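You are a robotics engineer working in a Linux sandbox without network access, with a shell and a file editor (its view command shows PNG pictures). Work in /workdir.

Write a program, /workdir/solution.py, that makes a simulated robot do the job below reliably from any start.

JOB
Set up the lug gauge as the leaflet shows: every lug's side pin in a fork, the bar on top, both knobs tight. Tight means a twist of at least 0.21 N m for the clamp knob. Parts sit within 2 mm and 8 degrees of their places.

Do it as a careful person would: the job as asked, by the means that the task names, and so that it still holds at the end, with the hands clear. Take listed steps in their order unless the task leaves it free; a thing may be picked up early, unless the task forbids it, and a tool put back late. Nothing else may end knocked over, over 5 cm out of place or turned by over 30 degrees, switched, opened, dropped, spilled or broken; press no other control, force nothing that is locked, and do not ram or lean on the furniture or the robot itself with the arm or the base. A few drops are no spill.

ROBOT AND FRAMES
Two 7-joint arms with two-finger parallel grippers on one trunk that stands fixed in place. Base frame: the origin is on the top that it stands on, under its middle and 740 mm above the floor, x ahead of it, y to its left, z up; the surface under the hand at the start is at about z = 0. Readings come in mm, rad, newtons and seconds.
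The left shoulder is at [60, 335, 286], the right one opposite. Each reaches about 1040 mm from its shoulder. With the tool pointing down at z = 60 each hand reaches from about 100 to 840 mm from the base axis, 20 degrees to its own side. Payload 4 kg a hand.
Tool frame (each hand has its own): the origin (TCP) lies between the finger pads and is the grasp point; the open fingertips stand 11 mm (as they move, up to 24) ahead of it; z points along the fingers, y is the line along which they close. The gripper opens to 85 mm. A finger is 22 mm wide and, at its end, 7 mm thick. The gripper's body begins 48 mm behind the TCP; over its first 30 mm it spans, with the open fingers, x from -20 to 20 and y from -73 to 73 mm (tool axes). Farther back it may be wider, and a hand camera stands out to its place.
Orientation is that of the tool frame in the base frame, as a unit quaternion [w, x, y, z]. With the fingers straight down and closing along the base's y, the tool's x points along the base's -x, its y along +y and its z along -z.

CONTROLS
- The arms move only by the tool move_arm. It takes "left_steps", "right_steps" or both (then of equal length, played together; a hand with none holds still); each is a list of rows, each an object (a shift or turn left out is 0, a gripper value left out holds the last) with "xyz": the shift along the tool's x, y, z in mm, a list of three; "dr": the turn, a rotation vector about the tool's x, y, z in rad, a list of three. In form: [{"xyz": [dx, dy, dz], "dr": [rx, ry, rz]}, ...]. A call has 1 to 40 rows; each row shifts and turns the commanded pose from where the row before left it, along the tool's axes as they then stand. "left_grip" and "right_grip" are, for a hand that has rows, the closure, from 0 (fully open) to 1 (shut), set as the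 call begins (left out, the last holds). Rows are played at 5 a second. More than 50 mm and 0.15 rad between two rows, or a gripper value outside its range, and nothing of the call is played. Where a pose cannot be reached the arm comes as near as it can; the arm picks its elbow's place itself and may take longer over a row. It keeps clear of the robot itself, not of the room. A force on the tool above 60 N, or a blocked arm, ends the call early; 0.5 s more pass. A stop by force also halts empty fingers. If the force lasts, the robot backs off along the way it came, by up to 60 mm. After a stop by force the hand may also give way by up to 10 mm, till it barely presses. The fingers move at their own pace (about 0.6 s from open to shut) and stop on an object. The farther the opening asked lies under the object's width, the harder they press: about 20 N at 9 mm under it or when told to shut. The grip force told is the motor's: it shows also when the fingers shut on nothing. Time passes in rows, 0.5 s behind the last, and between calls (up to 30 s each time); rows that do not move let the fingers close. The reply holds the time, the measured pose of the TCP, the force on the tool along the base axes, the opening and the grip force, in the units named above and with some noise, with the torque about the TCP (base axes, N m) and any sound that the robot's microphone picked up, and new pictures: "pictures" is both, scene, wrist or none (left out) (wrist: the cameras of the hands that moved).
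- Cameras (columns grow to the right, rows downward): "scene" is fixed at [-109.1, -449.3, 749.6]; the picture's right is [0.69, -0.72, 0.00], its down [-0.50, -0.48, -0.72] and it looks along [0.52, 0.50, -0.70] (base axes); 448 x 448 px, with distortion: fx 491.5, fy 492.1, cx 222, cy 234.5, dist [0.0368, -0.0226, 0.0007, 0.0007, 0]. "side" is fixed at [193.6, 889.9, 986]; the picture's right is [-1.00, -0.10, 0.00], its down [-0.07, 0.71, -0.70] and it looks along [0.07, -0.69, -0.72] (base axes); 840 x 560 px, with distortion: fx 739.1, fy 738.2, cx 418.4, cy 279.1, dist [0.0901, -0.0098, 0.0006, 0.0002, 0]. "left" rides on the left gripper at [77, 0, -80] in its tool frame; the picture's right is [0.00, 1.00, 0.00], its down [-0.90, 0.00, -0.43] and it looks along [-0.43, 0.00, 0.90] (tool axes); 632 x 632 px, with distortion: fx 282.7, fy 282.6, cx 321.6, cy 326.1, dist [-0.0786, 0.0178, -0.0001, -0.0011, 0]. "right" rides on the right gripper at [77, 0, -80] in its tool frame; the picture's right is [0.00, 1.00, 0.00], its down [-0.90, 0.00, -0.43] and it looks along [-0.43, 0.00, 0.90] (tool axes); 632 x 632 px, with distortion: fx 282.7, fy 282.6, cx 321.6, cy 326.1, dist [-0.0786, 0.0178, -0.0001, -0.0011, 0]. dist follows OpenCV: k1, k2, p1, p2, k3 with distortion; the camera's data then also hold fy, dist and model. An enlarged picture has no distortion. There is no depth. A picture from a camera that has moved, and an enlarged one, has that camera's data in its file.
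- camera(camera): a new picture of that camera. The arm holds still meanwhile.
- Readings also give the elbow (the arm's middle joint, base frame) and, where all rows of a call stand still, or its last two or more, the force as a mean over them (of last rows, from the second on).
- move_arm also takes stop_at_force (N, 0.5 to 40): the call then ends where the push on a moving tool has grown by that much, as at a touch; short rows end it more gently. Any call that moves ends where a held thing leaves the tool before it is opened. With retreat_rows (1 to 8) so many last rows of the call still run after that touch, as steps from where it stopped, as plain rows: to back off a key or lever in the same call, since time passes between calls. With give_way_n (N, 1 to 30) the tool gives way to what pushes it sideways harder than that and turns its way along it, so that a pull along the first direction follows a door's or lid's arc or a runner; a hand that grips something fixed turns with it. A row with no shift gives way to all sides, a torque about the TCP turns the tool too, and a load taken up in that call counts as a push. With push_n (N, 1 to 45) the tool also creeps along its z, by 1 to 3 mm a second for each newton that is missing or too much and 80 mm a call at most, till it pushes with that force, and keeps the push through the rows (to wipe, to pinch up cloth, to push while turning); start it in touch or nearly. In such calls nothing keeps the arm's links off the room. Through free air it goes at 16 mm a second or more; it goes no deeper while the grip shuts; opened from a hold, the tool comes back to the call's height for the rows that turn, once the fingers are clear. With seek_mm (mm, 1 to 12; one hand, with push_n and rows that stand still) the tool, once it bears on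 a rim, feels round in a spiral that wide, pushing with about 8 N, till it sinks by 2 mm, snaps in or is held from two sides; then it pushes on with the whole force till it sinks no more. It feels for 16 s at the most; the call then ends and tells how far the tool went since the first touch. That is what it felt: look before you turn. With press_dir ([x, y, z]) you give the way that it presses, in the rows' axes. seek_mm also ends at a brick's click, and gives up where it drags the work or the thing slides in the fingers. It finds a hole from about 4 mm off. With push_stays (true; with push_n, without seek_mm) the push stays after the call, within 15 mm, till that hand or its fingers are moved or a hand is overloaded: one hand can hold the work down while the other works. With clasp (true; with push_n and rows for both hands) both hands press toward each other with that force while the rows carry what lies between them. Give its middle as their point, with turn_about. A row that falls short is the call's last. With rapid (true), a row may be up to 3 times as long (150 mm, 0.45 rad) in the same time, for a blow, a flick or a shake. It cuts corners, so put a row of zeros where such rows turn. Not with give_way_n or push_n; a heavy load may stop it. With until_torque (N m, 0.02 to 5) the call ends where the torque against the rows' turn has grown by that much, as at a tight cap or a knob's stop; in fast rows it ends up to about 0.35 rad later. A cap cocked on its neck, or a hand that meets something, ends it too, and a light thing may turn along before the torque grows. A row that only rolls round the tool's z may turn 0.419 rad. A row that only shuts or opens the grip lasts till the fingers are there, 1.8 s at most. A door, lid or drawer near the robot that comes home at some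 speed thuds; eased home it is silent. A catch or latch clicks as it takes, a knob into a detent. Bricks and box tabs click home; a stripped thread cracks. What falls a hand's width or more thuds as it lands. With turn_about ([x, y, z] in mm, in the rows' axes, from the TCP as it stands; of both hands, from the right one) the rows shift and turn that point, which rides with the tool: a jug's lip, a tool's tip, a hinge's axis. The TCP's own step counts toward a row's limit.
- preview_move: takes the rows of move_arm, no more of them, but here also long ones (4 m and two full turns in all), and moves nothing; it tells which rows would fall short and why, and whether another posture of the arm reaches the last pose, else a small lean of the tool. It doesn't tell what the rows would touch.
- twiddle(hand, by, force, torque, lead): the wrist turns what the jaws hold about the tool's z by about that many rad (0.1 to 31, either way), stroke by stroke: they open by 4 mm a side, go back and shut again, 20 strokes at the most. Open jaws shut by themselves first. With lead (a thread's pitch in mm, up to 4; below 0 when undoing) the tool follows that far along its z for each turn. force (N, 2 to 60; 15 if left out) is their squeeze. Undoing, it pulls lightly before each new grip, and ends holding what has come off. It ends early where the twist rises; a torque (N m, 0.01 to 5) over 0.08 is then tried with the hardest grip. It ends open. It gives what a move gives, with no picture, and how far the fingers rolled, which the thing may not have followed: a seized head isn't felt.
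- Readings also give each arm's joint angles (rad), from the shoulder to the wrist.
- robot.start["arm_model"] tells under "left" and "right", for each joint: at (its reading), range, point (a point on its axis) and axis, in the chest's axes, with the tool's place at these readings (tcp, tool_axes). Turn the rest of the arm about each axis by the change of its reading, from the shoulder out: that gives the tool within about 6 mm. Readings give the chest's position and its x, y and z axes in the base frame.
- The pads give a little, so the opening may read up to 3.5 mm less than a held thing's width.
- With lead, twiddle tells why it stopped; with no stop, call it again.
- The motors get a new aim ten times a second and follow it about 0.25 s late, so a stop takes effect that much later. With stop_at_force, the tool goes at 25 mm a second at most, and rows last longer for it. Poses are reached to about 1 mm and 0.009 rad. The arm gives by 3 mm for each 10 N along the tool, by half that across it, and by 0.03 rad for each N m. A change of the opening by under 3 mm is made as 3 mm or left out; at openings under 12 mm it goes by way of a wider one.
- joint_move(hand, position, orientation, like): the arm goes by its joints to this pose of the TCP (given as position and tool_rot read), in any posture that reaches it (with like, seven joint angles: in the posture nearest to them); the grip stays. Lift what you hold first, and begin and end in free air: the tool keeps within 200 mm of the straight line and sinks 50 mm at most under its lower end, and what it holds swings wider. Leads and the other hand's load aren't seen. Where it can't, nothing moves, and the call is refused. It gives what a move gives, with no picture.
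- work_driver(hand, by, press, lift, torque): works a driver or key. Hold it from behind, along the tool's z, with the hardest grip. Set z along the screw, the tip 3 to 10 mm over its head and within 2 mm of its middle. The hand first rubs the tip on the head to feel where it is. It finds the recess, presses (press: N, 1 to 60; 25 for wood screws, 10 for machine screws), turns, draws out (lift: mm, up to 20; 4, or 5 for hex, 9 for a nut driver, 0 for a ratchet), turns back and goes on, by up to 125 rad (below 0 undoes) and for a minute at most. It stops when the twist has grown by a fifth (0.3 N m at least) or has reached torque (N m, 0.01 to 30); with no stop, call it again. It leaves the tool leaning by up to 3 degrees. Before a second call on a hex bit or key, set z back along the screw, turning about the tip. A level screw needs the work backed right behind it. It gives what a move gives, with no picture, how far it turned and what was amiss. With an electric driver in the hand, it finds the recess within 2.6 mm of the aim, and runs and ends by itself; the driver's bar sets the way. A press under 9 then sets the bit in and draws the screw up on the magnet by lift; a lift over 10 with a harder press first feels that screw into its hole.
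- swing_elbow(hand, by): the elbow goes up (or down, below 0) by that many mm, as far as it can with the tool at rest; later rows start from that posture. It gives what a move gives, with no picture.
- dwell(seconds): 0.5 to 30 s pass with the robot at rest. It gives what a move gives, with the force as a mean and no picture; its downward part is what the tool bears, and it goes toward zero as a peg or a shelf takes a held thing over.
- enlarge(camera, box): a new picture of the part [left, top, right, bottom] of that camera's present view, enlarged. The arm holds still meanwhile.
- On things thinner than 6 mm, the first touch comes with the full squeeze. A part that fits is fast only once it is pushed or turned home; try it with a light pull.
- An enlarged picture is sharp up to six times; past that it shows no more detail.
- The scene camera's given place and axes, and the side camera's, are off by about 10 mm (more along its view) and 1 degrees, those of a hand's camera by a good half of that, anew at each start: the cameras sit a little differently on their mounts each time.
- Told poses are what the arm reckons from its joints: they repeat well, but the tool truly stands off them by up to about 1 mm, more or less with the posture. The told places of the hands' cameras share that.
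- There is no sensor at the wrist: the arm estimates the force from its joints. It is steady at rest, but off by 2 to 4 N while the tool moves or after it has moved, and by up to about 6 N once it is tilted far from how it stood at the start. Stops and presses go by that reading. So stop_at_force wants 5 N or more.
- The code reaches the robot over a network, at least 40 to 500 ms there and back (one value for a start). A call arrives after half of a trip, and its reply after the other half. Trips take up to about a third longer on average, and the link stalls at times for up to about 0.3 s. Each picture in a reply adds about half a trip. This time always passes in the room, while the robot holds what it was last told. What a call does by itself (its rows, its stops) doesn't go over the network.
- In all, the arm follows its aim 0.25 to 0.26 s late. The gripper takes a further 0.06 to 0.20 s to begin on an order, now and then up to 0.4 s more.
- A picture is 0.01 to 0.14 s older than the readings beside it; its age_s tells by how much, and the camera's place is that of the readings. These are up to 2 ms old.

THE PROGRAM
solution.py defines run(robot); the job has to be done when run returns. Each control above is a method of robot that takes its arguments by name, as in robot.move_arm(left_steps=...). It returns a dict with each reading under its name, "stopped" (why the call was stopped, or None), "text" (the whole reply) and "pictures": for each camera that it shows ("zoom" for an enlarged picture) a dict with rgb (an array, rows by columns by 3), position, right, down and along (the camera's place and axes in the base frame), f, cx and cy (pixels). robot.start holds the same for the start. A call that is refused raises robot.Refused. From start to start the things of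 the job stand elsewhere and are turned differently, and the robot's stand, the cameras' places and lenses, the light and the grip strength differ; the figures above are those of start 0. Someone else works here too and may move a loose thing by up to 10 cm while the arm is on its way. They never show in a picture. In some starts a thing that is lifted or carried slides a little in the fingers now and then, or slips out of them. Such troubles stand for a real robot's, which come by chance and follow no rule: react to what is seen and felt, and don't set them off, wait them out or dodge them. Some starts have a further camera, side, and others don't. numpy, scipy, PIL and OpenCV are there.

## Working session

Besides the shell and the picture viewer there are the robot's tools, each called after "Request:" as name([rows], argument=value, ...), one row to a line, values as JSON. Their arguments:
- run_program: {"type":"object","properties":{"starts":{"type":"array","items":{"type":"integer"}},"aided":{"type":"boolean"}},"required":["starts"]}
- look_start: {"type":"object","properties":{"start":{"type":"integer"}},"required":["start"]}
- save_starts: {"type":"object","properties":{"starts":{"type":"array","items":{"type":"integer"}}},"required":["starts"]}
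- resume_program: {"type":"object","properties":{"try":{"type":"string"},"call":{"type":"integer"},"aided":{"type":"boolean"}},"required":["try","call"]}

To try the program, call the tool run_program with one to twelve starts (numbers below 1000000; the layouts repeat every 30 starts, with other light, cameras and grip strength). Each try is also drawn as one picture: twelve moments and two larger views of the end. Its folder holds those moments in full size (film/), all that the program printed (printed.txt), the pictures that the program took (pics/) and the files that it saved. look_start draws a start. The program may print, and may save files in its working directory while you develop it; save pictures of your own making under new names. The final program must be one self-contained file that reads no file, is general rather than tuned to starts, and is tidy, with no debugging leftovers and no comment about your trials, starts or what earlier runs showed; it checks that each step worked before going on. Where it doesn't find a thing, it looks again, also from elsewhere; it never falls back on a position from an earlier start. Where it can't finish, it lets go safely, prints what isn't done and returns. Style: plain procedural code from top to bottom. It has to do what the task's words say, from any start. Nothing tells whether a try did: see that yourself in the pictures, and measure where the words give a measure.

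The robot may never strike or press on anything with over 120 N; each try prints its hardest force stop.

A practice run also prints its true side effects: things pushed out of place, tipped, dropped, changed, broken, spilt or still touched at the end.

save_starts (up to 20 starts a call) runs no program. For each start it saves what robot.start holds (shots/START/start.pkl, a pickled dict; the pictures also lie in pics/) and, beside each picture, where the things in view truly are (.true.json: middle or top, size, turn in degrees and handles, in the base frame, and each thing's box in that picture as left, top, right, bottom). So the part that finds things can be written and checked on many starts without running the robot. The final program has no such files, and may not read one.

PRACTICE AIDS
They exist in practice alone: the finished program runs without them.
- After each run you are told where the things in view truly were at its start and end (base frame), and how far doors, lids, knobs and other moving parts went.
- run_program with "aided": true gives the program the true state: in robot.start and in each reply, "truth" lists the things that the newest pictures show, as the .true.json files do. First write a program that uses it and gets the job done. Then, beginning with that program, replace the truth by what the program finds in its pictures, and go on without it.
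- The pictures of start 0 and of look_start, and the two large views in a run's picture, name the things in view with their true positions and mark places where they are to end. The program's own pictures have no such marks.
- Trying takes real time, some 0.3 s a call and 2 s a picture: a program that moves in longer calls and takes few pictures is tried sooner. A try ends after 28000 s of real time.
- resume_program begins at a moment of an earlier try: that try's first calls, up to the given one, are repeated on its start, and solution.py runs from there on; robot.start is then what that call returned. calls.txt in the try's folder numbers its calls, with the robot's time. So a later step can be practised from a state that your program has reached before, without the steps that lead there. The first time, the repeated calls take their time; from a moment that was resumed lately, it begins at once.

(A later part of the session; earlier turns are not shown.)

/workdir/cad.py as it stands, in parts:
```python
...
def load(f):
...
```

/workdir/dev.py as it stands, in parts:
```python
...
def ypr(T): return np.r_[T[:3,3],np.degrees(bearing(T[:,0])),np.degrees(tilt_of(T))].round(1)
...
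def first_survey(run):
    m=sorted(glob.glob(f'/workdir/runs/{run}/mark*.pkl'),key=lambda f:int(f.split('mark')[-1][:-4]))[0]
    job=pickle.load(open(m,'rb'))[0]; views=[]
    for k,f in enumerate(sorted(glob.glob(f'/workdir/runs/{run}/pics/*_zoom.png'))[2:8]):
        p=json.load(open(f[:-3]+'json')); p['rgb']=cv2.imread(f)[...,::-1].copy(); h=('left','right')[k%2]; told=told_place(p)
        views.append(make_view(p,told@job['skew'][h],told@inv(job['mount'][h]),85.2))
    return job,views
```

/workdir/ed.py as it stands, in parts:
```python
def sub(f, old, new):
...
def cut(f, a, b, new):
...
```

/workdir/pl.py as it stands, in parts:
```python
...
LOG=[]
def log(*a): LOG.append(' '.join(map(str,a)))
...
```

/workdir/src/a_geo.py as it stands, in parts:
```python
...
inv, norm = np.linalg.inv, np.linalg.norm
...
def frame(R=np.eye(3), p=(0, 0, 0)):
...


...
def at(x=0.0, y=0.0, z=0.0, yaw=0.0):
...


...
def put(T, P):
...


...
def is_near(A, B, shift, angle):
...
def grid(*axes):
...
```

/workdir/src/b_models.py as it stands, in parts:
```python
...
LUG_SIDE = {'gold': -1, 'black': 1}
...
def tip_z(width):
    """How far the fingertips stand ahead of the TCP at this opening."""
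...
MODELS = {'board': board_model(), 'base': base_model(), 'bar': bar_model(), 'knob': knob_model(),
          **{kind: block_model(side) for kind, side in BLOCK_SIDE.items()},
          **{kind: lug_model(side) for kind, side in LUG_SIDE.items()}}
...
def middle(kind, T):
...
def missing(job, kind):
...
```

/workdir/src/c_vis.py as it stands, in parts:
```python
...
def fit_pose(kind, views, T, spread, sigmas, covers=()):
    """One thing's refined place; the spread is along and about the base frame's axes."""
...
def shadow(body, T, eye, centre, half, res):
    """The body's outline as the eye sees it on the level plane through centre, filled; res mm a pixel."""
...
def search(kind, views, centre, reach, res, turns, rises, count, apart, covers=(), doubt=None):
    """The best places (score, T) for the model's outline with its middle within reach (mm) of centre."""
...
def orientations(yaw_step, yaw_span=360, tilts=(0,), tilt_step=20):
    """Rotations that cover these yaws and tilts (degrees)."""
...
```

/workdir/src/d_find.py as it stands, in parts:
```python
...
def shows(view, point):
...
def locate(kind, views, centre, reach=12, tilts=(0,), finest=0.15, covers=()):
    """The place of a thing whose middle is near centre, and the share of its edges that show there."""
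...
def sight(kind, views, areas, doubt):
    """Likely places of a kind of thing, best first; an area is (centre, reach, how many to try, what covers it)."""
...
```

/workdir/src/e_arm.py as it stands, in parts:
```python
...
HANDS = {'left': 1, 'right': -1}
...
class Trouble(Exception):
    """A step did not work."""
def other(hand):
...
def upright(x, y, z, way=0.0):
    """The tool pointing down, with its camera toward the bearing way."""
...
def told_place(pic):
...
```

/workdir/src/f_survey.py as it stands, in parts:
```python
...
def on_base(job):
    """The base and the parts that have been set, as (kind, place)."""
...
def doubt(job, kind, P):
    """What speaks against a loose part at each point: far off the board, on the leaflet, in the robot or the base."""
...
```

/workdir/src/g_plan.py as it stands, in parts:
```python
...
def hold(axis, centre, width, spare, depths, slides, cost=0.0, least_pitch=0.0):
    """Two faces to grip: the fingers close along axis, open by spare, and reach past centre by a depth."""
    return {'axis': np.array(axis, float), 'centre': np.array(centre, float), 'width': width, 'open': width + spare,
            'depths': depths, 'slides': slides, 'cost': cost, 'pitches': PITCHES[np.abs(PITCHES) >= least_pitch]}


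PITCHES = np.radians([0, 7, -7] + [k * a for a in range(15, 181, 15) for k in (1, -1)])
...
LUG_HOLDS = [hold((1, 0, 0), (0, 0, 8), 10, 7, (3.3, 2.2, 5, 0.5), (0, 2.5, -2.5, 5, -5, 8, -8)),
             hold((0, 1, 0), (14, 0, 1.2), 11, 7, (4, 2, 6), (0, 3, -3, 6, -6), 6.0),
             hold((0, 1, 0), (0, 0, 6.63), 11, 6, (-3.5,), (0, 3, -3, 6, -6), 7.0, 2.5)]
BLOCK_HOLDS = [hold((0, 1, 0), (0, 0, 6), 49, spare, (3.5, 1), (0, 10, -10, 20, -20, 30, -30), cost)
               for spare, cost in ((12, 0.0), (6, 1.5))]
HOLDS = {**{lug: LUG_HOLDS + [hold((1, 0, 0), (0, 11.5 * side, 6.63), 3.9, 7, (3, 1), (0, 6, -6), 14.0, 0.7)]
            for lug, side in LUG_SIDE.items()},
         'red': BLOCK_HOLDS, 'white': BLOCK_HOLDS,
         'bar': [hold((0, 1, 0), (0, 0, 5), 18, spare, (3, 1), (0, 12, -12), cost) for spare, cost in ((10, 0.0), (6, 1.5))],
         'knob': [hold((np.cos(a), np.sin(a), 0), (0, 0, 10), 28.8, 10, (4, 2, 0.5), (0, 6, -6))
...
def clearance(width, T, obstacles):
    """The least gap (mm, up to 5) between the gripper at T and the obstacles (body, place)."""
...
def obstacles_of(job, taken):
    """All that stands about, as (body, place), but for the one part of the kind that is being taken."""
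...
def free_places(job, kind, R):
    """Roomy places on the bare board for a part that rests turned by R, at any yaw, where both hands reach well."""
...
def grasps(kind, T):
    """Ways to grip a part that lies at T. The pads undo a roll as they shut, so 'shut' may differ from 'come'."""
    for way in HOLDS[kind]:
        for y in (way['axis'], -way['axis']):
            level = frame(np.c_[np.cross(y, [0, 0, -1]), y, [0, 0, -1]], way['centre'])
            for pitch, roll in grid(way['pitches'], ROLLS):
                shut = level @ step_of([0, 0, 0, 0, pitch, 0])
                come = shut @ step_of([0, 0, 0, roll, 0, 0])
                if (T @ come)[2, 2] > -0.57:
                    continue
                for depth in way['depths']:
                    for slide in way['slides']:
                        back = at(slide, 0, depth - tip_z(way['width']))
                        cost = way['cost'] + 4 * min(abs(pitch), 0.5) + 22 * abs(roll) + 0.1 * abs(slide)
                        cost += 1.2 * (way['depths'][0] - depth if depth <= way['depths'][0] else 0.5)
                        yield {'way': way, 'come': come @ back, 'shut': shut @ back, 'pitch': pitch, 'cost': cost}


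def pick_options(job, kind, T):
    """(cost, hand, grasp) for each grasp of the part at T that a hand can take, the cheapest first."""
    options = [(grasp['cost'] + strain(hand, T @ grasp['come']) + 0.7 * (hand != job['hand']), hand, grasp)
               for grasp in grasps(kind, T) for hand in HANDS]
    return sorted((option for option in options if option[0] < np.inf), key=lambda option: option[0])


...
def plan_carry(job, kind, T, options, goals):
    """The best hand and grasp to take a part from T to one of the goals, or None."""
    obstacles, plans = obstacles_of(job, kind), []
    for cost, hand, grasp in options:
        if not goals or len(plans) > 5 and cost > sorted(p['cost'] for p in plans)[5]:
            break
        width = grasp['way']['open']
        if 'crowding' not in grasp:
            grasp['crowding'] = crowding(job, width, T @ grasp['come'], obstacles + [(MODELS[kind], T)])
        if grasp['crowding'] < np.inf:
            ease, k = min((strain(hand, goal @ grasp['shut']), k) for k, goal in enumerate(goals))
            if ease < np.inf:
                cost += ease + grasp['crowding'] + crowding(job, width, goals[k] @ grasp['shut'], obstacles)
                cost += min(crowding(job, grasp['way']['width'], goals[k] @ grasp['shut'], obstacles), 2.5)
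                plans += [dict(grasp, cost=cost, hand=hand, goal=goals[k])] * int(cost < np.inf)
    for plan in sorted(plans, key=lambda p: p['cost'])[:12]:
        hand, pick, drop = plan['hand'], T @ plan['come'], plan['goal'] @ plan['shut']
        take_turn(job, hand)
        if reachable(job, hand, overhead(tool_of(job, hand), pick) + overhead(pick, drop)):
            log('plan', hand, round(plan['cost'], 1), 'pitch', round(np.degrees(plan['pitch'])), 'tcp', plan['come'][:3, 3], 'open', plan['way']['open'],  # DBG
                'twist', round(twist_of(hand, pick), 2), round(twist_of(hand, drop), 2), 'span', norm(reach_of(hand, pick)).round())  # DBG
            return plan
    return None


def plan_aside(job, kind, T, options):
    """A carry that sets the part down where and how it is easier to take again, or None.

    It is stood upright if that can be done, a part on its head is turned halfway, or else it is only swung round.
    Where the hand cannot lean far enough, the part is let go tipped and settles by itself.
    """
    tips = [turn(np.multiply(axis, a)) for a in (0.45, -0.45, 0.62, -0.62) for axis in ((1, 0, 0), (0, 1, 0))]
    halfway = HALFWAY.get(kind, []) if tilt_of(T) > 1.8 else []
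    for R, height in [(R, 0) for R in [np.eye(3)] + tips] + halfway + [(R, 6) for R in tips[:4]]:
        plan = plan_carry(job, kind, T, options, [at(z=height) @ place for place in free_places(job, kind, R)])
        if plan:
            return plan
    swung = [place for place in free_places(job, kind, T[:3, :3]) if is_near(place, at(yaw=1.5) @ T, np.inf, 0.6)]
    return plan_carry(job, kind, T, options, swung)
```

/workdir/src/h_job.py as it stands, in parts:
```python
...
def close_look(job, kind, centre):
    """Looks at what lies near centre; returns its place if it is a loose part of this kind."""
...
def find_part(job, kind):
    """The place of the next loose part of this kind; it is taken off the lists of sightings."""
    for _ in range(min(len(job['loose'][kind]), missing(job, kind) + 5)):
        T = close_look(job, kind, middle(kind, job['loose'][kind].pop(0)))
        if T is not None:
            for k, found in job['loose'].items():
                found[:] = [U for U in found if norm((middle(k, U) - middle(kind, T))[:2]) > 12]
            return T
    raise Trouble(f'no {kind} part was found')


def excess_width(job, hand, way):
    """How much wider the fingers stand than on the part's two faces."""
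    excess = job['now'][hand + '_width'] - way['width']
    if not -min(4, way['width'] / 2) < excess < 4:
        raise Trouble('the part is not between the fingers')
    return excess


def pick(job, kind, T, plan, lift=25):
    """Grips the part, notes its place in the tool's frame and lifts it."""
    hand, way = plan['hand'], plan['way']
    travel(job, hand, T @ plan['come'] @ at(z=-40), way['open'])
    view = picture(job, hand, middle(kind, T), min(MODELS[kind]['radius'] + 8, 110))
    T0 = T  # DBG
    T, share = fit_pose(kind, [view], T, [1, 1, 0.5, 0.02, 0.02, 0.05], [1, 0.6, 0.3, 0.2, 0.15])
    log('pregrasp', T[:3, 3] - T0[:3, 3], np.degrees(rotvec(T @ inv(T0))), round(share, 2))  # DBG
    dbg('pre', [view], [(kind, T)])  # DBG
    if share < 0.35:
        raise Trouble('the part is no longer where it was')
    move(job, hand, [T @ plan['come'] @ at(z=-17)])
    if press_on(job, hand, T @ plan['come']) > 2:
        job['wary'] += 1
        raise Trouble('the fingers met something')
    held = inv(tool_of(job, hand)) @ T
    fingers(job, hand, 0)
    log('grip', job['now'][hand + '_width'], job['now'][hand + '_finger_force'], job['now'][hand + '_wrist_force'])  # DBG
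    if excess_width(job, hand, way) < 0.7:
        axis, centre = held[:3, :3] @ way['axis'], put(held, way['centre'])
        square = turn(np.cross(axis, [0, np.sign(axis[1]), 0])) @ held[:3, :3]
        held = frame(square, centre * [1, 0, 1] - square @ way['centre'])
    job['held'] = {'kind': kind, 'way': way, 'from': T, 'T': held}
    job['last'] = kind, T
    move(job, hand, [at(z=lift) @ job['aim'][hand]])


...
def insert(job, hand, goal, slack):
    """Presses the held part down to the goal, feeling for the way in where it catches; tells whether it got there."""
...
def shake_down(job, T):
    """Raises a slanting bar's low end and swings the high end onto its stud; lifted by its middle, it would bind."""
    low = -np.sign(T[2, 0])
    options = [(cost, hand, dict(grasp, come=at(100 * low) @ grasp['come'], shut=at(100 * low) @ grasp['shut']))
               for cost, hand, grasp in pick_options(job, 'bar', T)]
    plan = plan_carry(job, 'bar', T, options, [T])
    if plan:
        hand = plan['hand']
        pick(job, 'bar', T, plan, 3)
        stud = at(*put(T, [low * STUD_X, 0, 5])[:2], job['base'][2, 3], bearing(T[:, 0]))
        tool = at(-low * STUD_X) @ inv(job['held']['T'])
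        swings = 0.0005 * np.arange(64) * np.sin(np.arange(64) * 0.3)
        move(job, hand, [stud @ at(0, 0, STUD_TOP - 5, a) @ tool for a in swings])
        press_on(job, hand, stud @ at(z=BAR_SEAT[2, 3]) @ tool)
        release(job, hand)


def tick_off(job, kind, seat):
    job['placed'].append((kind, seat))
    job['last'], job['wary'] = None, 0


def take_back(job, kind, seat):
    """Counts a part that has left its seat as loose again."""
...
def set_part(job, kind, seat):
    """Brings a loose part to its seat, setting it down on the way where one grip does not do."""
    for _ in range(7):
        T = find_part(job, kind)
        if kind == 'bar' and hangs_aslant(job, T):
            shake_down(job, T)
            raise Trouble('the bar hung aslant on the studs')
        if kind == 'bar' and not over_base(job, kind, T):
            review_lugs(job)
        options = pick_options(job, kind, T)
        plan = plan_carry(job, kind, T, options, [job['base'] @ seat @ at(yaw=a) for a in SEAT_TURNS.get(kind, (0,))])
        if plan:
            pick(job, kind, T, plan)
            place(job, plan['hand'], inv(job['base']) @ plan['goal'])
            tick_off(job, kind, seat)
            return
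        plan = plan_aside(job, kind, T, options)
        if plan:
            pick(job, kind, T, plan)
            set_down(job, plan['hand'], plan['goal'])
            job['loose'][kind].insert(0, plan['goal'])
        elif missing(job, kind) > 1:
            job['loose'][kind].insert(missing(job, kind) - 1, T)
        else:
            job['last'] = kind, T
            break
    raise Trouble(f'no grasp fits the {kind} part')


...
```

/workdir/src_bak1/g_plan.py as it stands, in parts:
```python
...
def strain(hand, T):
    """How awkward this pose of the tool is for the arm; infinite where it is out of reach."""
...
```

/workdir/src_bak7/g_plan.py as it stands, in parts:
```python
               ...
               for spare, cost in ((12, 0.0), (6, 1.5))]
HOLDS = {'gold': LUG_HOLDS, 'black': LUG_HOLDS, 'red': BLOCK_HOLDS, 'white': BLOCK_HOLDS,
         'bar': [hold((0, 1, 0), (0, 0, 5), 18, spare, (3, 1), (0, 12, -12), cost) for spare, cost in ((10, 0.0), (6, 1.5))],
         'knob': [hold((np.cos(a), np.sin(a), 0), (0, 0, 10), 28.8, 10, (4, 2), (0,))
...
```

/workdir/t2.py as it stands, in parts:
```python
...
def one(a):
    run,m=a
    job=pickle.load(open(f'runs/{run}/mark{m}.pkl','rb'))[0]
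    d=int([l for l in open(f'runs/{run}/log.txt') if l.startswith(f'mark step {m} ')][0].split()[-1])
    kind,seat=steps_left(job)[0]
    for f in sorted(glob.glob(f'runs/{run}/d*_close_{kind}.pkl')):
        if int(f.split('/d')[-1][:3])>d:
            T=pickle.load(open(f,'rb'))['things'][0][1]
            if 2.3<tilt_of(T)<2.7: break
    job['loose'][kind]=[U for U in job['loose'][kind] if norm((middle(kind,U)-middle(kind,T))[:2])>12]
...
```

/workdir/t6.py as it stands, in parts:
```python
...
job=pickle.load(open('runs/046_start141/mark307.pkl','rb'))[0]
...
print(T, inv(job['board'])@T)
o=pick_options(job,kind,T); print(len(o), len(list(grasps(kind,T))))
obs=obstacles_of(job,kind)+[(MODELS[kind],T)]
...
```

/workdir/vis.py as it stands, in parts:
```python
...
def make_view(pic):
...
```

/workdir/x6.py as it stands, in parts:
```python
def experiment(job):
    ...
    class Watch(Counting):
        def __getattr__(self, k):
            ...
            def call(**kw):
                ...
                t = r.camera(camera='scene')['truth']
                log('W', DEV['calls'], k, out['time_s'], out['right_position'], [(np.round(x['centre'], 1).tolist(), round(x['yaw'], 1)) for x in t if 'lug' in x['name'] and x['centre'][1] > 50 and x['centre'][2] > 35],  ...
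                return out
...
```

```bash
cd /workdir && for f in $(grep -l "open 10.9" runs/*/log.txt); do echo "## $f"; grep -E "^(plan|close|TROUBLE|seated|grip|DROP)" $f | grep -B1 -A3 "open 10.9" | cut -c1-120; done | head -120
```

```text
## runs/042_start90/log.txt
close gold right [ 321.8   23.2   47.4 -117.2   98.6] 0.62
plan right 19.2 pitch 75 tcp [  0.   -31.97  12.11] open 10.9 twist -1.0 1.72 span 431.0
grip 3.9 24.5 [0.1, 0.4, -0.4]
TROUBLE stopped in row 2 (right hand): the held thing left the tool; the commanded pose is now the measured one 642.7
seated [0.08 0.18 0.08] [ 1.59 -0.59 -0.55] 0.26
close gold right [ 315.8   14.4   43.6 -105.8   90.1] 0.61
plan right 18.9 pitch 75 tcp [  0.   -31.97  12.11] open 10.9 twist -1.03 1.72 span 481.0
grip 3.9 23.6 [1.0, -0.2, 0.5]
close gold right [234.2   5.4  10.6  29.9   0.5] 0.64
plan right 3.4 pitch 0 tcp [ 0.   2.5 30.1] open 17 twist -2.14 0.71 span 389.0
## runs/043_start123/log.txt
close gold left [410.6 168.1  15.9 101.3  90.4] 0.51
plan right 20.0 pitch -45 tcp [  0.   -30.73  17.37] open 10.9 twist -1.12 0.46 span 470.0
grip 4.0 24.1 [-0.4, 0.2, 0.8]
close gold right [297.5   0.1  10.6 178.5   0.6] 0.66
plan right 2.7 pitch 0 tcp [ 0.   2.5 30.1] open 17 twist 0.59 0.65 span 410.0
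## runs/043_start124/log.txt
close gold right [ 272.2   17.7   15.8 -162.4   91.1] 0.58
plan right 27.3 pitch 90 tcp [  4.82 -34.18   6.63] open 10.9 twist -2.4 1.75 span 358.0
grip 4.0 36.2 [3.2, -3.2, 4.5]
close gold right [221.2   2.3  10.8  26.2   0.7] 0.61
plan right 3.5 pitch 0 tcp [ 0.   2.5 30.1] open 17 twist -2.23 0.64 span 382.0
## runs/043_start129/log.txt
close gold left [441.6 222.   15.1 -67.1  89.3] 0.54
plan left 20.8 pitch -45 tcp [  0.   -30.73  17.37] open 10.9 twist -2.71 1.41 span 597.0
TROUBLE the arm fell short of its aim 489.0
close gold left [441.8 222.1  16.  -67.4  89.7] 0.57
plan left 18.9 pitch 75 tcp [  0.   -31.97  12.11] open 10.9 twist 0.56 -1.57 span 476.0
grip 3.9 29.3 [0.3, -1.1, 1.6]
close gold left [288.4 -95.3  10.4 150.2   0.8] 0.53
plan left 2.7 pitch 0 tcp [ 0.   2.5 30.1] open 17 twist -1.0 -1.35 span 488.0
## runs/043_start133/log.txt
close gold left [406.1 245.5  10.4  77.7  83.7] 0.45
plan left 18.2 pitch -75 tcp [  0.   -31.97  12.11] open 10.9 twist 0.03 -1.44 span 308.0
grip 9.7 43.9 [1.5, 0.1, 6.1]
TROUBLE the part is not between the fingers 452.8
close gold left [433.7 259.6  10.5  66.4   0.5] 0.62
## runs/046_start141/log.txt
close black left [ 418.  -161.7   16.1   83.2   89.2] 0.51
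plan right 22.5 pitch -60 tcp [ 0.   31.58 18.22] open 10.9 twist 2.74 -0.74 span 549.0
TROUBLE the part is no longer where it was 377.8
close black right [338.  -18.2  46.8  -8.1  95.7] 0.34
close black right [349.2  14.1  43.4 155.2  92.5] 0.39
--
close black right [ 416.5 -161.3   16.9   82.8   90.1] 0.5
plan right 21.8 pitch -60 tcp [ 0.   31.58 18.22] open 10.9 twist 2.74 -0.74 span 550.0
grip 4.0 40.9 [0.3, -0.4, 0.2]
TROUBLE stopped in row 2 (right hand): the held thing left the tool; the commanded pose is now the measured one 496.8
seated [ 0.24  0.22 -0.23] [ 0.58 -1.45  0.18] 0.27
```

```bash
cd /workdir && cp -r src src_bak9 && cat ed.py && python - <<'EOF'
from ed import *
sub('g_plan.py',"""HOLDS = {**{lug: LUG_HOLDS + [hold((1, 0, 0), (0, 11.5 * side, 6.63), 3.9, 7, (3, 1), (0, 6, -6), 14.0, 0.7)]
            for lug, side in LUG_SIDE.items()},
         'red': BLOCK_HOLDS, 'white': BLOCK_HOLDS,
""","""HOLDS = {'gold': LUG_HOLDS, 'black': LUG_HOLDS, 'red': BLOCK_HOLDS, 'white': BLOCK_HOLDS,
""")
sub('g_plan.py','''def pick_options(job, kind, T):
    """(cost, hand, grasp) for each grasp of the part at T that a hand can take, the cheapest first."""
    options = [(grasp['cost'] + strain(hand, T @ grasp['come']) + 0.7 * (hand != job['hand']), hand, grasp)
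               for grasp in grasps(kind, T) for hand in HANDS]
''','''def pinches(kind, T, obstacles):
    """Ways to nip a small part at T, and nothing else with it, between any two spots that face each other."""
    model = MODELS[kind]
    for R in orientations(15, 180, (0, 15, 30, 45), 20):
        tool = inv(T) @ frame(R, middle(kind, T)) @ upright(0, 0, 0)
        P = put(inv(tool), model['P'])
        for tip in np.arange(P[:, 2].min() + 4, P[:, 2].max(), 1.5):
            reached = P[P[:, 2] < tip]
            low, high = reached[:, 1].min(), reached[:, 1].max()
            a, b = (P[(P[:, 2] < tip - 1.5) & (np.abs(P[:, 1] - y) < 0.5)] for y in (low, high))
            slant = norm((a[:, None] - b)[..., ::2], axis=2).min(initial=np.inf) / (high - low)
            if slant > 0.45:
                continue
            centre = np.r_[(a[:, 0].mean() + b[:, 0].mean()) / 2, (low + high) / 2, tip]
            way = hold(tool[:3, 1], put(tool, centre), high - low, 6, (), ())
            cover = tip - max(a[:, 2].min(), b[:, 2].min())
            for slide in (0, 6, -6):
                come = tool @ at(*centre) @ at(slide, 0, -tip_z(high - low))
                cost = 14 * slant + 16 / cover + 0.15 * (norm(centre[:2]) + abs(slide))
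                if clearance(round(high - low), come, obstacles) > 0.3:
                    yield from ({'way': way, 'come': U, 'shut': U, 'cost': cost} for U in (come, come @ at(yaw=np.pi)))


def pick_options(job, T, ways):
    """(cost, hand, grasp) for each way to take the part at T that a hand can reach, the cheapest first."""
    options = [(grasp['cost'] + strain(hand, T @ grasp['come']) + 0.7 * (hand != job['hand']), hand, grasp)
               for grasp in ways for hand in HANDS]
''')
sub('g_plan.py',"'shut': shut @ back, 'pitch': pitch, 'cost': cost}","'shut': shut @ back, 'cost': cost}")
sub('g_plan.py',"'pitch', round(np.degrees(plan['pitch'])), 'tcp'","'z', plan['come'][:3, 2], 'y', plan['come'][:3, 1], 'tcp'")
sub('g_plan.py','''    It is stood upright if that can be done, a part on its head is turned halfway, or else it is only swung round.
    Where the hand cannot lean far enough, the part is let go tipped and settles by itself.
''','''    It is stood upright if that can be done, a part on its head is turned halfway, or else it is only swung round.
    Where the hand cannot lean far enough, the part is let go tipped and settles by itself.
    A small part whose faces cannot be reached is nipped where it stands out, and brought into the open.
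''')
sub('g_plan.py','''    swung = [place for place in free_places(job, kind, T[:3, :3]) if is_near(place, at(yaw=1.5) @ T, np.inf, 0.6)]
    return plan_carry(job, kind, T, options, swung)
''','''    places = free_places(job, kind, T[:3, :3])
    plan = plan_carry(job, kind, T, options, [place for place in places if is_near(place, at(yaw=1.5) @ T, np.inf, 0.6)])
    if plan or MODELS[kind]['radius'] > 30:
        return plan
    return plan_carry(job, kind, T, pick_options(job, T, pinches(kind, T, obstacles_of(job, kind))), places)
''')
sub('h_job.py',"pick_options(job, 'bar', T)]","pick_options(job, T, grasps('bar', T))]")
sub('h_job.py',"options = pick_options(job, kind, T)","options = pick_options(job, T, grasps(kind, T))")
EOF
sed -i 's/pick_options(job,kind,T)/pick_options(job,T,grasps(kind,T))/' pl.py t2.py t5.py t6.py
grep -n -E "mark step|close (gold|black)" runs/043_start134/log.txt | tail -6; grep -n -E "mark step|close (gold|black)|^plan" runs/042_start90/log.txt | head -20; ls runs/042_start90/*.pkl | head -30
```

```text
def sub(f, old, new):
    f='/workdir/src/'+f; s=open(f).read(); assert s.count(old)==1, (f, s.count(old), old[:60]); open(f,'w').write(s.replace(old,new))
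def cut(f, a, b, new):
    f='/workdir/src/'+f; s=open(f).read(); i=s.index(a); j=s.index(b,i) if b else len(s); open(f,'w').write(s[:i]+new+s[j:])
212:mark step 359 d 67
214:close gold left [323.4 251.9  39.8 104.5 126.4] 0.49
228:mark step 387 d 72
230:close gold left [324.  252.2  40.  104.3 126.4] 0.49
244:mark step 416 d 77
246:close gold left [323.8 252.2  39.7 104.1 126.4] 0.47
2:mark step 341 d 0
4:close gold right [ 321.8   23.2   47.4 -117.2   98.6] 0.62
5:plan right 19.2 pitch 75 tcp [  0.   -31.97  12.11] open 10.9 twist -1.0 1.72 span 431.0
32:mark step 374 d 6
34:close gold right [ 315.8   14.4   43.6 -105.8   90.1] 0.61
35:plan right 18.9 pitch 75 tcp [  0.   -31.97  12.11] open 10.9 twist -1.03 1.72 span 481.0
41:close gold right [234.2   5.4  10.6  29.9   0.5] 0.64
42:plan right 3.4 pitch 0 tcp [ 0.   2.5 30.1] open 17 twist -2.14 0.71 span 389.0
52:mark step 413 d 15
61:plan right 0.0 pitch 0 tcp [ 0.    0.   26.19] open 28 twist 0.86 0.74 span 486.0
79:mark step 453 d 27
82:plan right 0.0 pitch 0 tcp [ 0.   0.  29.6] open 38.8 twist -1.22 -1.26 span 376.0
92:mark step 475 d 33
95:plan left 2.8 pitch -15 tcp [-0.19  0.7  30.49] open 38.8 twist -0.95 1.68 span 253.0
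runs/042_start90/d001_close_gold.pkl
runs/042_start90/d002_close_gold.pkl
runs/042_start90/d003_pre_gold.pkl
runs/042_start90/d004_base_base.pkl
runs/042_start90/d005_base_base.pkl
runs/042_start90/d006_seated_gold.pkl
runs/042_start90/d007_close_gold.pkl
runs/042_start90/d008_close_gold.pkl
runs/042_start90/d009_pre_gold.pkl
runs/042_start90/d010_close_gold.pkl
runs/042_start90/d011_close_gold.pkl
runs/042_start90/d012_pre_gold.pkl
runs/042_start90/d013_hover_gold.pkl
runs/042_start90/d014_hover_gold.pkl
runs/042_start90/d015_seated_gold.pkl
runs/042_start90/d016_close_bar.pkl
runs/042_start90/d017_close_bar.pkl
runs/042_start90/d018_seated_gold.pkl
runs/042_start90/d019_seated_gold.pkl
runs/042_start90/d020_seated_gold.pkl
runs/042_start90/d021_seated_black.pkl
runs/042_start90/d022_seated_black.pkl
runs/042_start90/d023_seated_black.pkl
runs/042_start90/d024_pre_bar.pkl
runs/042_start90/d025_hover_bar.pkl
runs/042_start90/d026_hover_bar.pkl
runs/042_start90/d027_seated_bar.pkl
runs/042_start90/d028_close_knob.pkl
runs/042_start90/d029_close_knob.pkl
runs/042_start90/d030_pre_knob.pkl
```

```bash
cd /workdir && python - <<'EOF'
from ed import *
cut('g_plan.py',"            centre = np.r_[(a[:, 0].mean()","\n\ndef pick_options","""            centre = np.r_[(a[:, 0].mean() + b[:, 0].mean()) / 2, (low + high) / 2, tip]
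            way = hold(tool[:3, 1], put(tool, centre), round(high - low), 6, (), ())
            cover = tip - max(a[:, 2].min(), b[:, 2].min())
            for slide in (0, 6, -6):
                come = tool @ at(*centre) @ at(slide, 0, -tip_z(way['width']))
                cost = 14 * slant + 16 / cover + 0.15 * (norm(centre[:2]) + abs(slide))
                if clearance(way['width'], T @ come, obstacles) > 0.3:
                    yield from ({'way': way, 'come': U, 'shut': U, 'cost': cost} for U in (come, come @ at(yaw=np.pi)))
""")
EOF
cat > t6.py <<'EOF'
exec(open('/workdir/pl.py').read().split("def mkjob")[0])
def one(a):
    run,m,d,kind=a
    job=pickle.load(open(f'runs/{run}/mark{m}.pkl','rb'))[0]
    T=pickle.load(open(f'runs/{run}/d{d:03d}_close_{kind}.pkl','rb'))['things'][0][1]
    job['loose'][kind]=[U for U in job['loose'][kind] if norm((middle(kind,U)-middle(kind,T))[:2])>12]
    t0=time.time(); o=pick_options(job,T,grasps(kind,T)); p=plan_aside(job,kind,T,o); t1=time.time()
    out=[f"{run} {ypr(T)} {p and (LOG[-1],ypr(p['goal']),(T@p['come'])[:3,2])} {t1-t0:.0f}s"]
    ps=pick_options(job,T,pinches(kind,T,obstacles_of(job,kind))); out.append(f'{len(ps)} pinches {time.time()-t1:.0f}s')
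    p=plan_carry(job,kind,T,ps,free_places(job,kind,T[:3,:3])); out.append(str(p and (LOG[-1],p['way']['centre'],(T@p['come'])[:3,2])))
    return '\n'.join(out)
if __name__=='__main__':
  with Pool(2) as P:
    for o in P.imap(one,[('046_start141',307,77,'black'),('043_start134',359,68,'gold'),('042_start90',341,1,'gold'),('042_start90',374,7,'gold'),('046_start141',178,47,'black')]): print(o)
EOF
python t6.py
```

```text
046_start141 [ 445.5 -153.5   23.6  117.2  132.1] ('plan right 4.6 z [0.42 0.61 0.67] y [ 0.04  0.73 -0.69] tcp [ -7.75 -12.6   -8.36] open 22 twist 1.66 -0.03 span 427.0', array([241.4,  -3.2,  24.6,  57.3, 132.1]), array([-0., -0., -1.])) 10s
729 pinches 5s
('plan right 4.6 z [0.42 0.61 0.67] y [ 0.04  0.73 -0.69] tcp [ -7.75 -12.6   -8.36] open 22 twist 1.66 -0.03 span 427.0', array([2.51, 2.18, 7.89]), array([-0., -0., -1.]))
043_start134 [323.4 251.9  39.8 104.5 126.4] ('plan left 14.3 z [-0.68 -0.44  0.59] y [ 0.36 -0.9  -0.25] tcp [16.8   5.11 -0.27] open 28 twist -1.57 -1.29 span 285.0', array([222.1,  23.8,  22.8,  74.5, 126.4]), array([-0., -0., -1.])) 11s
18 pinches 6s
('plan left 14.3 z [-0.68 -0.44  0.59] y [ 0.36 -0.9  -0.25] tcp [16.8   5.11 -0.27] open 28 twist -1.57 -1.29 span 285.0', array([-3.3 , -5.69,  9.38]), array([-0., -0., -1.]))
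042_start90 [ 321.8   23.2   47.4 -117.2   98.6] ('plan right 4.8 z [-0.01  1.    0.04] y [-0.45 -0.04  0.89] tcp [  0.23 -32.43   5.86] open 10 twist 0.79 -1.29 span 389.0', array([244.5,  -2.8,  19.6, 152.7,  98.6]), array([ 0.  ,  0.26, -0.97])) 10s
2322 pinches 6s
('plan right 4.8 z [-0.01  1.    0.04] y [-0.45 -0.04  0.89] tcp [  0.23 -32.43   5.86] open 10 twist 0.79 -1.29 span 389.0', array([-0.06, -8.25,  6.74]), array([ 0.  ,  0.26, -0.97]))
042_start90 [ 315.8   14.4   43.6 -105.8   90.1] ('plan right 8.4 z [0.   0.97 0.26] y [1. 0. 0.] tcp [  0.   -25.06   9.57] open 17 twist -1.37 -0.37 span 422.0', array([240. ,  -5.1,  15.6, -45.9,  90.1]), array([ 0.25, -0.07, -0.97])) 3s
3036 pinches 7s
('plan right 3.8 z [0. 1. 0.] y [-0.97  0.    0.25] tcp [ -0.01 -32.39   6.61] open 10 twist 1.69 -1.05 span 447.0', array([ 0.  , -8.2 ,  6.64]), array([ 0., -0., -1.]))
046_start141 [ 418.  -161.7   16.1   83.2   89.2] ('plan right 8.9 z [ 0.1  -0.99 -0.  ] y [-0.99 -0.1  -0.  ] tcp [-2.19 20.88 16.  ] open 17 twist -0.48 1.75 span 395.0', array([ 250.4,    5.3,   12.9, -149.9,   35.5]), array([ 0.03,  0.1 , -0.99])) 3s
2612 pinches 5s
('plan right 3.6 z [ 0.   -1.   -0.01] y [-0.93 -0.01  0.37] tcp [ 8.98 19.73  5.87] open 36 twist -0.2 -1.32 span 412.0', array([ 8.99, -3.77,  5.56]), array([ 0.,  0., -1.]))
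```

```bash
cd /workdir && python - <<'EOF'
from ed import *
sub('g_plan.py',"""'width': width, 'open': width + spare,
            'depths': depths, 'slides': slides, 'cost': cost, 'pitches': PITCHES[np.abs(PITCHES) >= least_pitch]}""",
"""'width': width, 'least': width - 4,
            'open': width + spare, 'depths': depths, 'slides': slides, 'cost': cost,
            'pitches': PITCHES[np.abs(PITCHES) >= least_pitch]}""")
sub('g_plan.py',"way = hold(tool[:3, 1], put(tool, centre), round(high - low), 6, (), ())","way = dict(hold(tool[:3, 1], put(tool, centre), round(high - low), 6, (), ()), least=1.5)")
sub('h_job.py',"""    excess = job['now'][hand + '_width'] - way['width']
    if not -min(4, way['width'] / 2) < excess < 4:
        raise Trouble('the part is not between the fingers')
    return excess
""","""    width = job['now'][hand + '_width']
    if not way['least'] < width < way['width'] + 4:
        raise Trouble('the part is not between the fingers')
    return width - way['width']
""")
sub('h_job.py',"""    T, share = fit_pose(kind, [view], T, [1, 1, 0.5, 0.02, 0.02, 0.05], [1, 0.6, 0.3, 0.2, 0.15])
    log('pregrasp'""","""    fits = [fit_pose(kind, [view], at(x, y) @ T, [1, 1, 0.5, 0.02, 0.02, 0.05], [1, 0.6, 0.3, 0.2, 0.15])
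            for x, y in [(0, 0), *grid((-1.6, 1.6), (-1.6, 1.6))]]
    T, share = max(fits, key=lambda f: f[1] + 0.05 * (f is fits[0]))
    log('pregrasp'""")
sub('h_job.py',"missing(job, kind) + 5)","missing(job, kind) + 7)")
sub('h_job.py','''def excess_width(''','''def sift(job, kind, T, seat):
    """Looks closely at the small things sighted near the part at T or its seat; tells whether any was only a shadow."""
    points, dropped = np.array([middle(kind, T), middle(kind, job['base'] @ seat)]), False
    for k in (*LUG_SIDE, 'knob'):
        found, n = job['loose'][k], 0
        while n < min(len(found), missing(job, k) - (k == kind)):
            if norm((points - middle(k, found[n]))[:, :2], axis=1).min() < 50:
                U = close_look(job, k, middle(k, found[n]))
                if U is None or norm(middle(k, U) - points[0]) < 6:
                    del found[n]
                    dropped = True
                    continue
                found[n] = U
            n += 1
    return dropped


def excess_width(''')
sub('h_job.py',"""            tick_off(job, kind, seat)
            return
        plan = plan_aside""","""            tick_off(job, kind, seat)
            return
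        if sift(job, kind, T, seat):
            job['loose'][kind].insert(0, T)
            continue
        plan = plan_aside""")
sub('h_job.py',"for _ in range(7):\n        T = find_part","for _ in range(9):\n        T = find_part")
EOF
cat > t7.py <<'EOF'
exec(open('/workdir/pl.py').read().split("def mkjob")[0])
def surveys(run):
    fs=[f for f in sorted(glob.glob(f'runs/{run}/pics/*_zoom.png'))[2:] if json.load(open(f[:-3]+'json'))['position'][2]>380]
    return [fs[i:i+6] for i in range(0,len(fs),6)]
def one(a):
    run,n,m,kind,true=a
    job=pickle.load(open(f'runs/{run}/mark{m}.pkl','rb'))[0]; views=[]
    for k,f in enumerate(surveys(run)[n]):
        p=json.load(open(f[:-3]+'json')); p['rgb']=cv2.imread(f)[...,::-1].copy(); h=('left','right')[k%2]; told=told_place(p)
        views.append(make_view(p,told@job['skew'][h],told@inv(job['mount'][h]),85.2))
    x,y,level=job['board'][:3,3]; out=[]
    for covers in ([],[(MODELS[k],T,0.0) for k,T in on_base(job) if k in LUG_SIDE]):
        r=sight(kind,views,[((x,y,level+7),520,14,covers),(put(job['base'],[0,0,14]),165,7,covers)],lambda P:doubt(job,kind,P))
        out.append(([k for k,T in enumerate(r) if norm(middle(kind,T)[:2]-true)<15],[middle(kind,T).round().astype(int).tolist() for T in r[:5]]))
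    return out
if __name__=='__main__':
  with Pool(2) as P:
    for o in P.imap(one,[('046_start141',1,212,'black',(421,-152))]+[('046_start141',n+2,m,'black',(442,-150)) for n,m in enumerate((261,307,333,359))]): print(*o,sep='\n',end='\n\n')
EOF
python t7.py
```

```text
([3], [[351, -17, 56], [349, 21, 40], [414, -28, 28], [421, -152, 20], [341, 88, 54]])
([4], [[341, 100, 43], [329, 20, 45], [338, 41, 43], [414, -28, 28], [421, -152, 20]])

([2], [[343, 23, 46], [434, -45, 13], [442, -150, 19], [384, -76, 26], [381, 8, 9]])
([4], [[341, 64, 34], [342, 20, 42], [342, 131, 39], [434, -45, 13], [442, -150, 19]])

([4], [[350, -20, 55], [308, 129, 57], [309, 104, 39], [332, 176, 34], [443, -151, 14]])
([5], [[337, 21, 47], [342, 130, 37], [338, 41, 46], [309, 104, 39], [332, 176, 34]])

([4], [[350, 21, 34], [104, 339, 11], [310, 104, 40], [350, -22, 46], [441, -147, 25]])
([3], [[339, 21, 46], [336, 49, 37], [104, 339, 11], [441, -147, 25], [365, 178, 31]])

([5], [[351, -22, 49], [308, -3, 29], [310, 23, 40], [352, 21, 37], [105, 341, 12]])
([5], [[339, 19, 39], [308, -3, 29], [338, 41, 42], [310, 23, 40], [105, 341, 12]])
```

```bash
cd /workdir && cat > t8.py <<'EOF'
exec(open('/workdir/t7.py').read().split("def one(a)")[0])
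import re
def cases(run):
    L=open(f'runs/{run}/log.txt').read().splitlines(); n=0; out=[]
    for i,l in enumerate(L):
        if l.startswith('TROUBLE'):
            n+=1; m=kind=true=None
            for l2 in L[i+1:]:
                if l2.startswith('mark step') and m is None: m=int(l2.split()[2])
                if l2.startswith('=====') and kind is None: kind=l2.split()[1]
                if l2.startswith('close') and float(l2.split()[-1])>0.43: true=[float(v) for v in re.search(r'\[(.*)\]',l2).group(1).split()]; break
                if l2.startswith('TROUBLE'): break
            if true and kind in('gold','black','knob'): out.append((run,n,m,kind,true))
    return out
def one(a):
    run,n,m,kind,true=a
    job=pickle.load(open(f'runs/{run}/mark{m}.pkl','rb'))[0]; views=[]
    for k,f in enumerate(surveys(run)[n]):
        p=json.load(open(f[:-3]+'json')); p['rgb']=cv2.imread(f)[...,::-1].copy(); h=('left','right')[k%2]; told=told_place(p)
        views.append(make_view(p,told@job['skew'][h],told@inv(job['mount'][h]),85.2))
    x,y,level=job['board'][:3,3]; out=[]
    turns=orientations(360 if kind=='knob' else 30); dd=lambda P:doubt(job,kind,P)
    for centre,reach,count in [((x,y,level+7),520,14),(put(job['base'],[0,0,14]),165,7)]:
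        for score,T in search(kind,views,centre,reach,2,turns,[0],count,(min(.8*MODELS[kind]['radius'],25),np.pi),(),dd):
            seeing=[v for v in views if shows(v,middle(kind,T))]
            if score>.12 and seeing:
                T,share=locate(kind,seeing,middle(kind,T),8,(0,),.5); P=middle(kind,T)
                out.append((round(score,2),round(share-dd(P[None])[0],2),P.round(),norm(P[:2]-true[:2])<18))
    return a,missing(job,kind),out
if __name__=='__main__':
    C=[c for r in sorted(glob.glob('runs/043_*'))+['runs/046_start141'] for c in cases(r.split('/')[1])]
    print(len(C))
    with Pool(2) as P: R=P.map(one,C)
    pickle.dump(R,open('t8.pkl','wb'))
    for a,ms,out in R:
        rk=[]
        for w in (0,.5,1,2):
            o=sorted(out,key=lambda r:-(r[1]+w*r[0])); o=[r for k,r in enumerate(o) if all(norm(r[2]-q[2])>18 for q in o[:k])]
            rk.append(next((k for k,r in enumerate(o) if r[3]),None))
        print(a[0],a[3],ms,a[4],rk,[(float(r[0]),float(r[1])) for r in out if r[3]][:2])
EOF
time python t8.py
```

```text
55
043_start123 gold 1 [410.6, 168.1, 15.9, 101.3, 90.4] [0, 0, 0, 0] [(0.32, 0.35), (0.23, 0.37)]
043_start123 black 2 [297.2, 5.0, 10.8, 179.6, 0.3] [1, 1, 1, 1] [(0.5, 0.5)]
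043_start123 black 1 [318.6, -101.9, 24.2, 48.4, 143.5] [0, 0, 0, 0] [(0.51, 0.36), (0.28, 0.28)]
043_start123 knob 1 [364.7, 162.3, 10.3, -1.5, 0.7] [0, 0, 0, 0] [(0.46, 0.54), (0.21, 0.23)]
043_start124 gold 3 [272.2, 17.7, 15.8, -162.4, 91.1] [2, 2, 2, 2] [(0.28, 0.37), (0.21, 0.29)]
043_start124 gold 3 [176.9, -59.6, 10.8, 45.4, 0.5] [0, 0, 0, 0] [(0.31, 0.61), (0.2, 0.61)]
043_start124 black 1 [326.9, -96.1, 40.9, 172.4, 17.0] [0, 0, 0, 0] [(0.55, 0.47), (0.33, 0.31)]
043_start124 knob 2 [305.0, -323.6, 10.3, 2.9, 0.3] [0, 1, 1, 1] [(0.36, 0.53), (0.29, 0.36)]
043_start125 gold 3 [273.3, 134.2, 10.6, -57.8, 0.3] [0, 0, 0, 1] [(0.32, 0.64), (0.21, 0.38)]
043_start125 black 3 [317.6, -150.1, 15.3, -174.5, 0.3] [0, 0, 0, 0] [(0.56, 0.59)]
043_start125 black 1 [436.9, -83.5, 14.4, 140.3, 89.3] [4, 4, 4, 4] [(0.37, 0.25), (0.32, 0.32)]
043_start125 black 1 [294.5, 9.2, 10.1, 178.6, 0.3] [0, 0, 0, 0] [(0.52, 0.52), (0.31, 0.36)]
043_start126 gold 2 [334.0, 186.3, 11.2, -165.0, 0.7] [0, 1, 1, 1] [(0.37, 0.53), (0.26, 0.54)]
043_start126 gold 1 [409.7, 312.8, 11.0, -120.5, 0.7] [0, 0, 0, 0] [(0.38, 0.56), (0.25, 0.32)]
043_start126 black 1 [384.7, -85.6, 24.4, 9.6, 143.6] [0, 0, 0, 0] [(0.51, 0.3), (0.32, 0.4)]
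043_start127 gold 3 [313.0, 123.7, 50.4, -126.1, 147.3] [2, 2, 2, 2] [(0.15, 0.31), (0.36, 0.35)]
043_start127 gold 2 [337.1, 214.2, 41.6, -151.6, 23.3] [1, 1, 1, 0] [(0.4, 0.6), (0.23, 0.38)]
043_start127 knob 1 [335.7, -90.8, 13.8, 8.0, 0.5] [0, 0, 0, 0] [(0.39, 0.64), (0.33, 0.63)]
043_start128 gold 2 [409.5, 222.7, 14.1, 122.7, 26.1] [0, 0, 0, 0] [(0.4, 0.59), (0.23, 0.34)]
043_start128 black 3 [372.4, -181.9, 14.9, -163.4, 2.0] [1, 1, 1, 1] [(0.53, 0.62), (0.32, 0.35)]
043_start128 black 1 [294.7, -128.1, 26.8, 64.3, 0.2] [0, 0, 0, 0] [(0.29, -0.59), (0.35, 0.62)]
043_start128 knob 1 [331.3, -104.6, 64.8, -2.6, 31.0] [2, 3, 3, 2] [(0.23, 0.25)]
043_start129 gold 3 [348.7, 227.4, 26.5, 179.1, 46.0] [2, 2, 2, 2] [(0.2, 0.3), (0.13, 0.38)]
043_start129 gold 2 [348.2, 349.6, 13.3, 110.7, 27.6] [0, 0, 0, 0] [(0.36, 0.46), (0.18, 0.39)]
043_start129 gold 1 [441.8, 222.1, 16.0, -67.4, 89.7] [0, 0, 0, 0] [(0.27, 0.32), (0.18, 0.26)]
043_start129 knob 1 [315.1, 263.9, 25.7, 7.3, 179.4] [0, 0, 0, 0] [(0.51, 0.57), (0.23, 0.39)]
043_start130 black 3 [384.5, -209.3, 14.7, 160.3, 0.2] [0, 0, 0, 1] [(0.52, 0.67)]
043_start130 black 3 [392.7, -61.5, 44.0, -172.7, 73.2] [5, 2, 2, 2] [(0.46, 0.38), (0.34, 0.31)]
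043_start130 black 1 [405.8, -196.5, 12.4, 0.3, 17.4] [0, 0, 0, 0] [(0.52, 0.55), (0.34, 0.33)]
043_start130 knob 2 [398.5, 322.0, 10.2, 9.5, 0.6] [0, 1, 1, 1] [(0.45, 0.62), (0.23, 0.59)]
043_start130 knob 2 [367.8, -326.2, 10.0, 1.0, 0.4] [0, 1, 1, 1] [(0.49, 0.61), (0.28, 0.38)]
043_start131 black 3 [315.8, -131.8, 11.4, 114.6, 0.2] [0, 0, 0, 0] [(0.49, 0.52)]
043_start131 black 2 [291.8, -66.2, 15.7, -39.9, 90.3] [2, 2, 1, 1] [(0.37, 0.34), (0.31, 0.32)]
043_start131 black 2 [294.9, 29.8, 11.1, -178.7, 0.1] [1, 1, 1, 0] [(0.53, 0.49), (0.28, 0.24)]
043_start131 knob 1 [469.0, 132.4, 10.6, 10.2, 0.7] [0, 0, 0, 0] [(0.51, 0.54), (0.27, 0.22)]
043_start132 gold 2 [333.1, 75.8, 44.5, 115.0, 32.8] [1, 1, 1, 0] [(0.47, 0.43), (0.2, 0.32)]
043_start132 black 1 [405.9, -132.2, 10.9, 139.0, 0.4] [0, 0, 0, 0] [(0.5, 0.5)]
043_start132 knob 2 [411.1, 298.4, 10.5, 5.2, 0.5] [0, 0, 0, 0] [(0.46, 0.55), (0.23, 0.54)]
043_start133 gold 3 [406.1, 245.5, 10.4, 77.7, 83.7] [2, 2, 2, 2] [(0.28, 0.34), (0.24, 0.25)]
043_start133 gold 3 [433.7, 259.6, 10.5, 66.4, 0.5] [0, 0, 0, 0] [(0.36, 0.61), (0.23, 0.34)]
043_start133 black 2 [278.1, -30.9, 11.2, 109.1, 0.6] [0, 0, 0, 0] [(0.47, 0.56)]
043_start133 knob 2 [235.9, -184.6, 10.6, 10.9, 0.3] [0, 1, 1, 1] [(0.4, 0.69), (0.3, 0.68)]
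043_start134 gold 3 [364.1, 334.8, 15.5, -171.6, 0.4] [0, 0, 0, 0] [(0.43, 0.55), (0.22, 0.31)]
043_start134 gold 3 [303.8, 390.9, 11.8, -161.5, 0.7] [0, 0, 2, 2] [(0.35, 0.56), (0.24, 0.34)]
043_start134 gold 2 [315.0, 306.3, 12.4, 163.1, 12.0] [0, 0, 0, 0] [(0.39, 0.52), (0.28, 0.37)]
043_start134 gold 1 [323.6, 252.1, 39.5, 104.4, 126.5] [0, 0, 0, 0] [(0.31, 0.3), (0.21, 0.3)]
043_start134 gold 1 [323.7, 252.2, 39.8, 104.4, 126.2] [0, 0, 0, 0] [(0.29, 0.36), (0.21, 0.32)]
043_start134 gold 1 [323.4, 251.9, 39.8, 104.5, 126.4] [1, 0, 0, 0] [(0.34, 0.31), (0.22, 0.3)]
043_start134 gold 1 [324.0, 252.2, 40.0, 104.3, 126.4] [1, 1, 1, 0] [(0.28, 0.32), (0.22, 0.3)]
043_start134 gold 1 [323.8, 252.2, 39.7, 104.1, 126.4] [0, 0, 0, 0] [(0.31, 0.3), (0.18, 0.32)]
046_start141 black 1 [416.5, -161.3, 16.9, 82.8, 90.1] [3, 0, 0, 0] [(0.46, 0.33), (0.33, 0.27)]
046_start141 black 1 [445.6, -153.4, 24.0, 117.1, 132.0] [2, 1, 0, 0] [(0.44, 0.3)]
046_start141 black 1 [445.5, -153.5, 23.6, 117.2, 132.1] [3, 1, 0, 0] [(0.44, 0.27), (0.28, 0.22)]
046_start141 black 1 [445.4, -153.4, 23.5, 117.4, 132.2] [4, 1, 1, 0] [(0.44, 0.31), (0.29, 0.28)]
046_start141 black 1 [445.6, -153.3, 24.1, 117.1, 131.9] [5, 2, 1, 0] [(0.42, 0.28), (0.28, 0.23)]
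real	0m59.418s
user	1m50.023s
sys	0m1.880s
```

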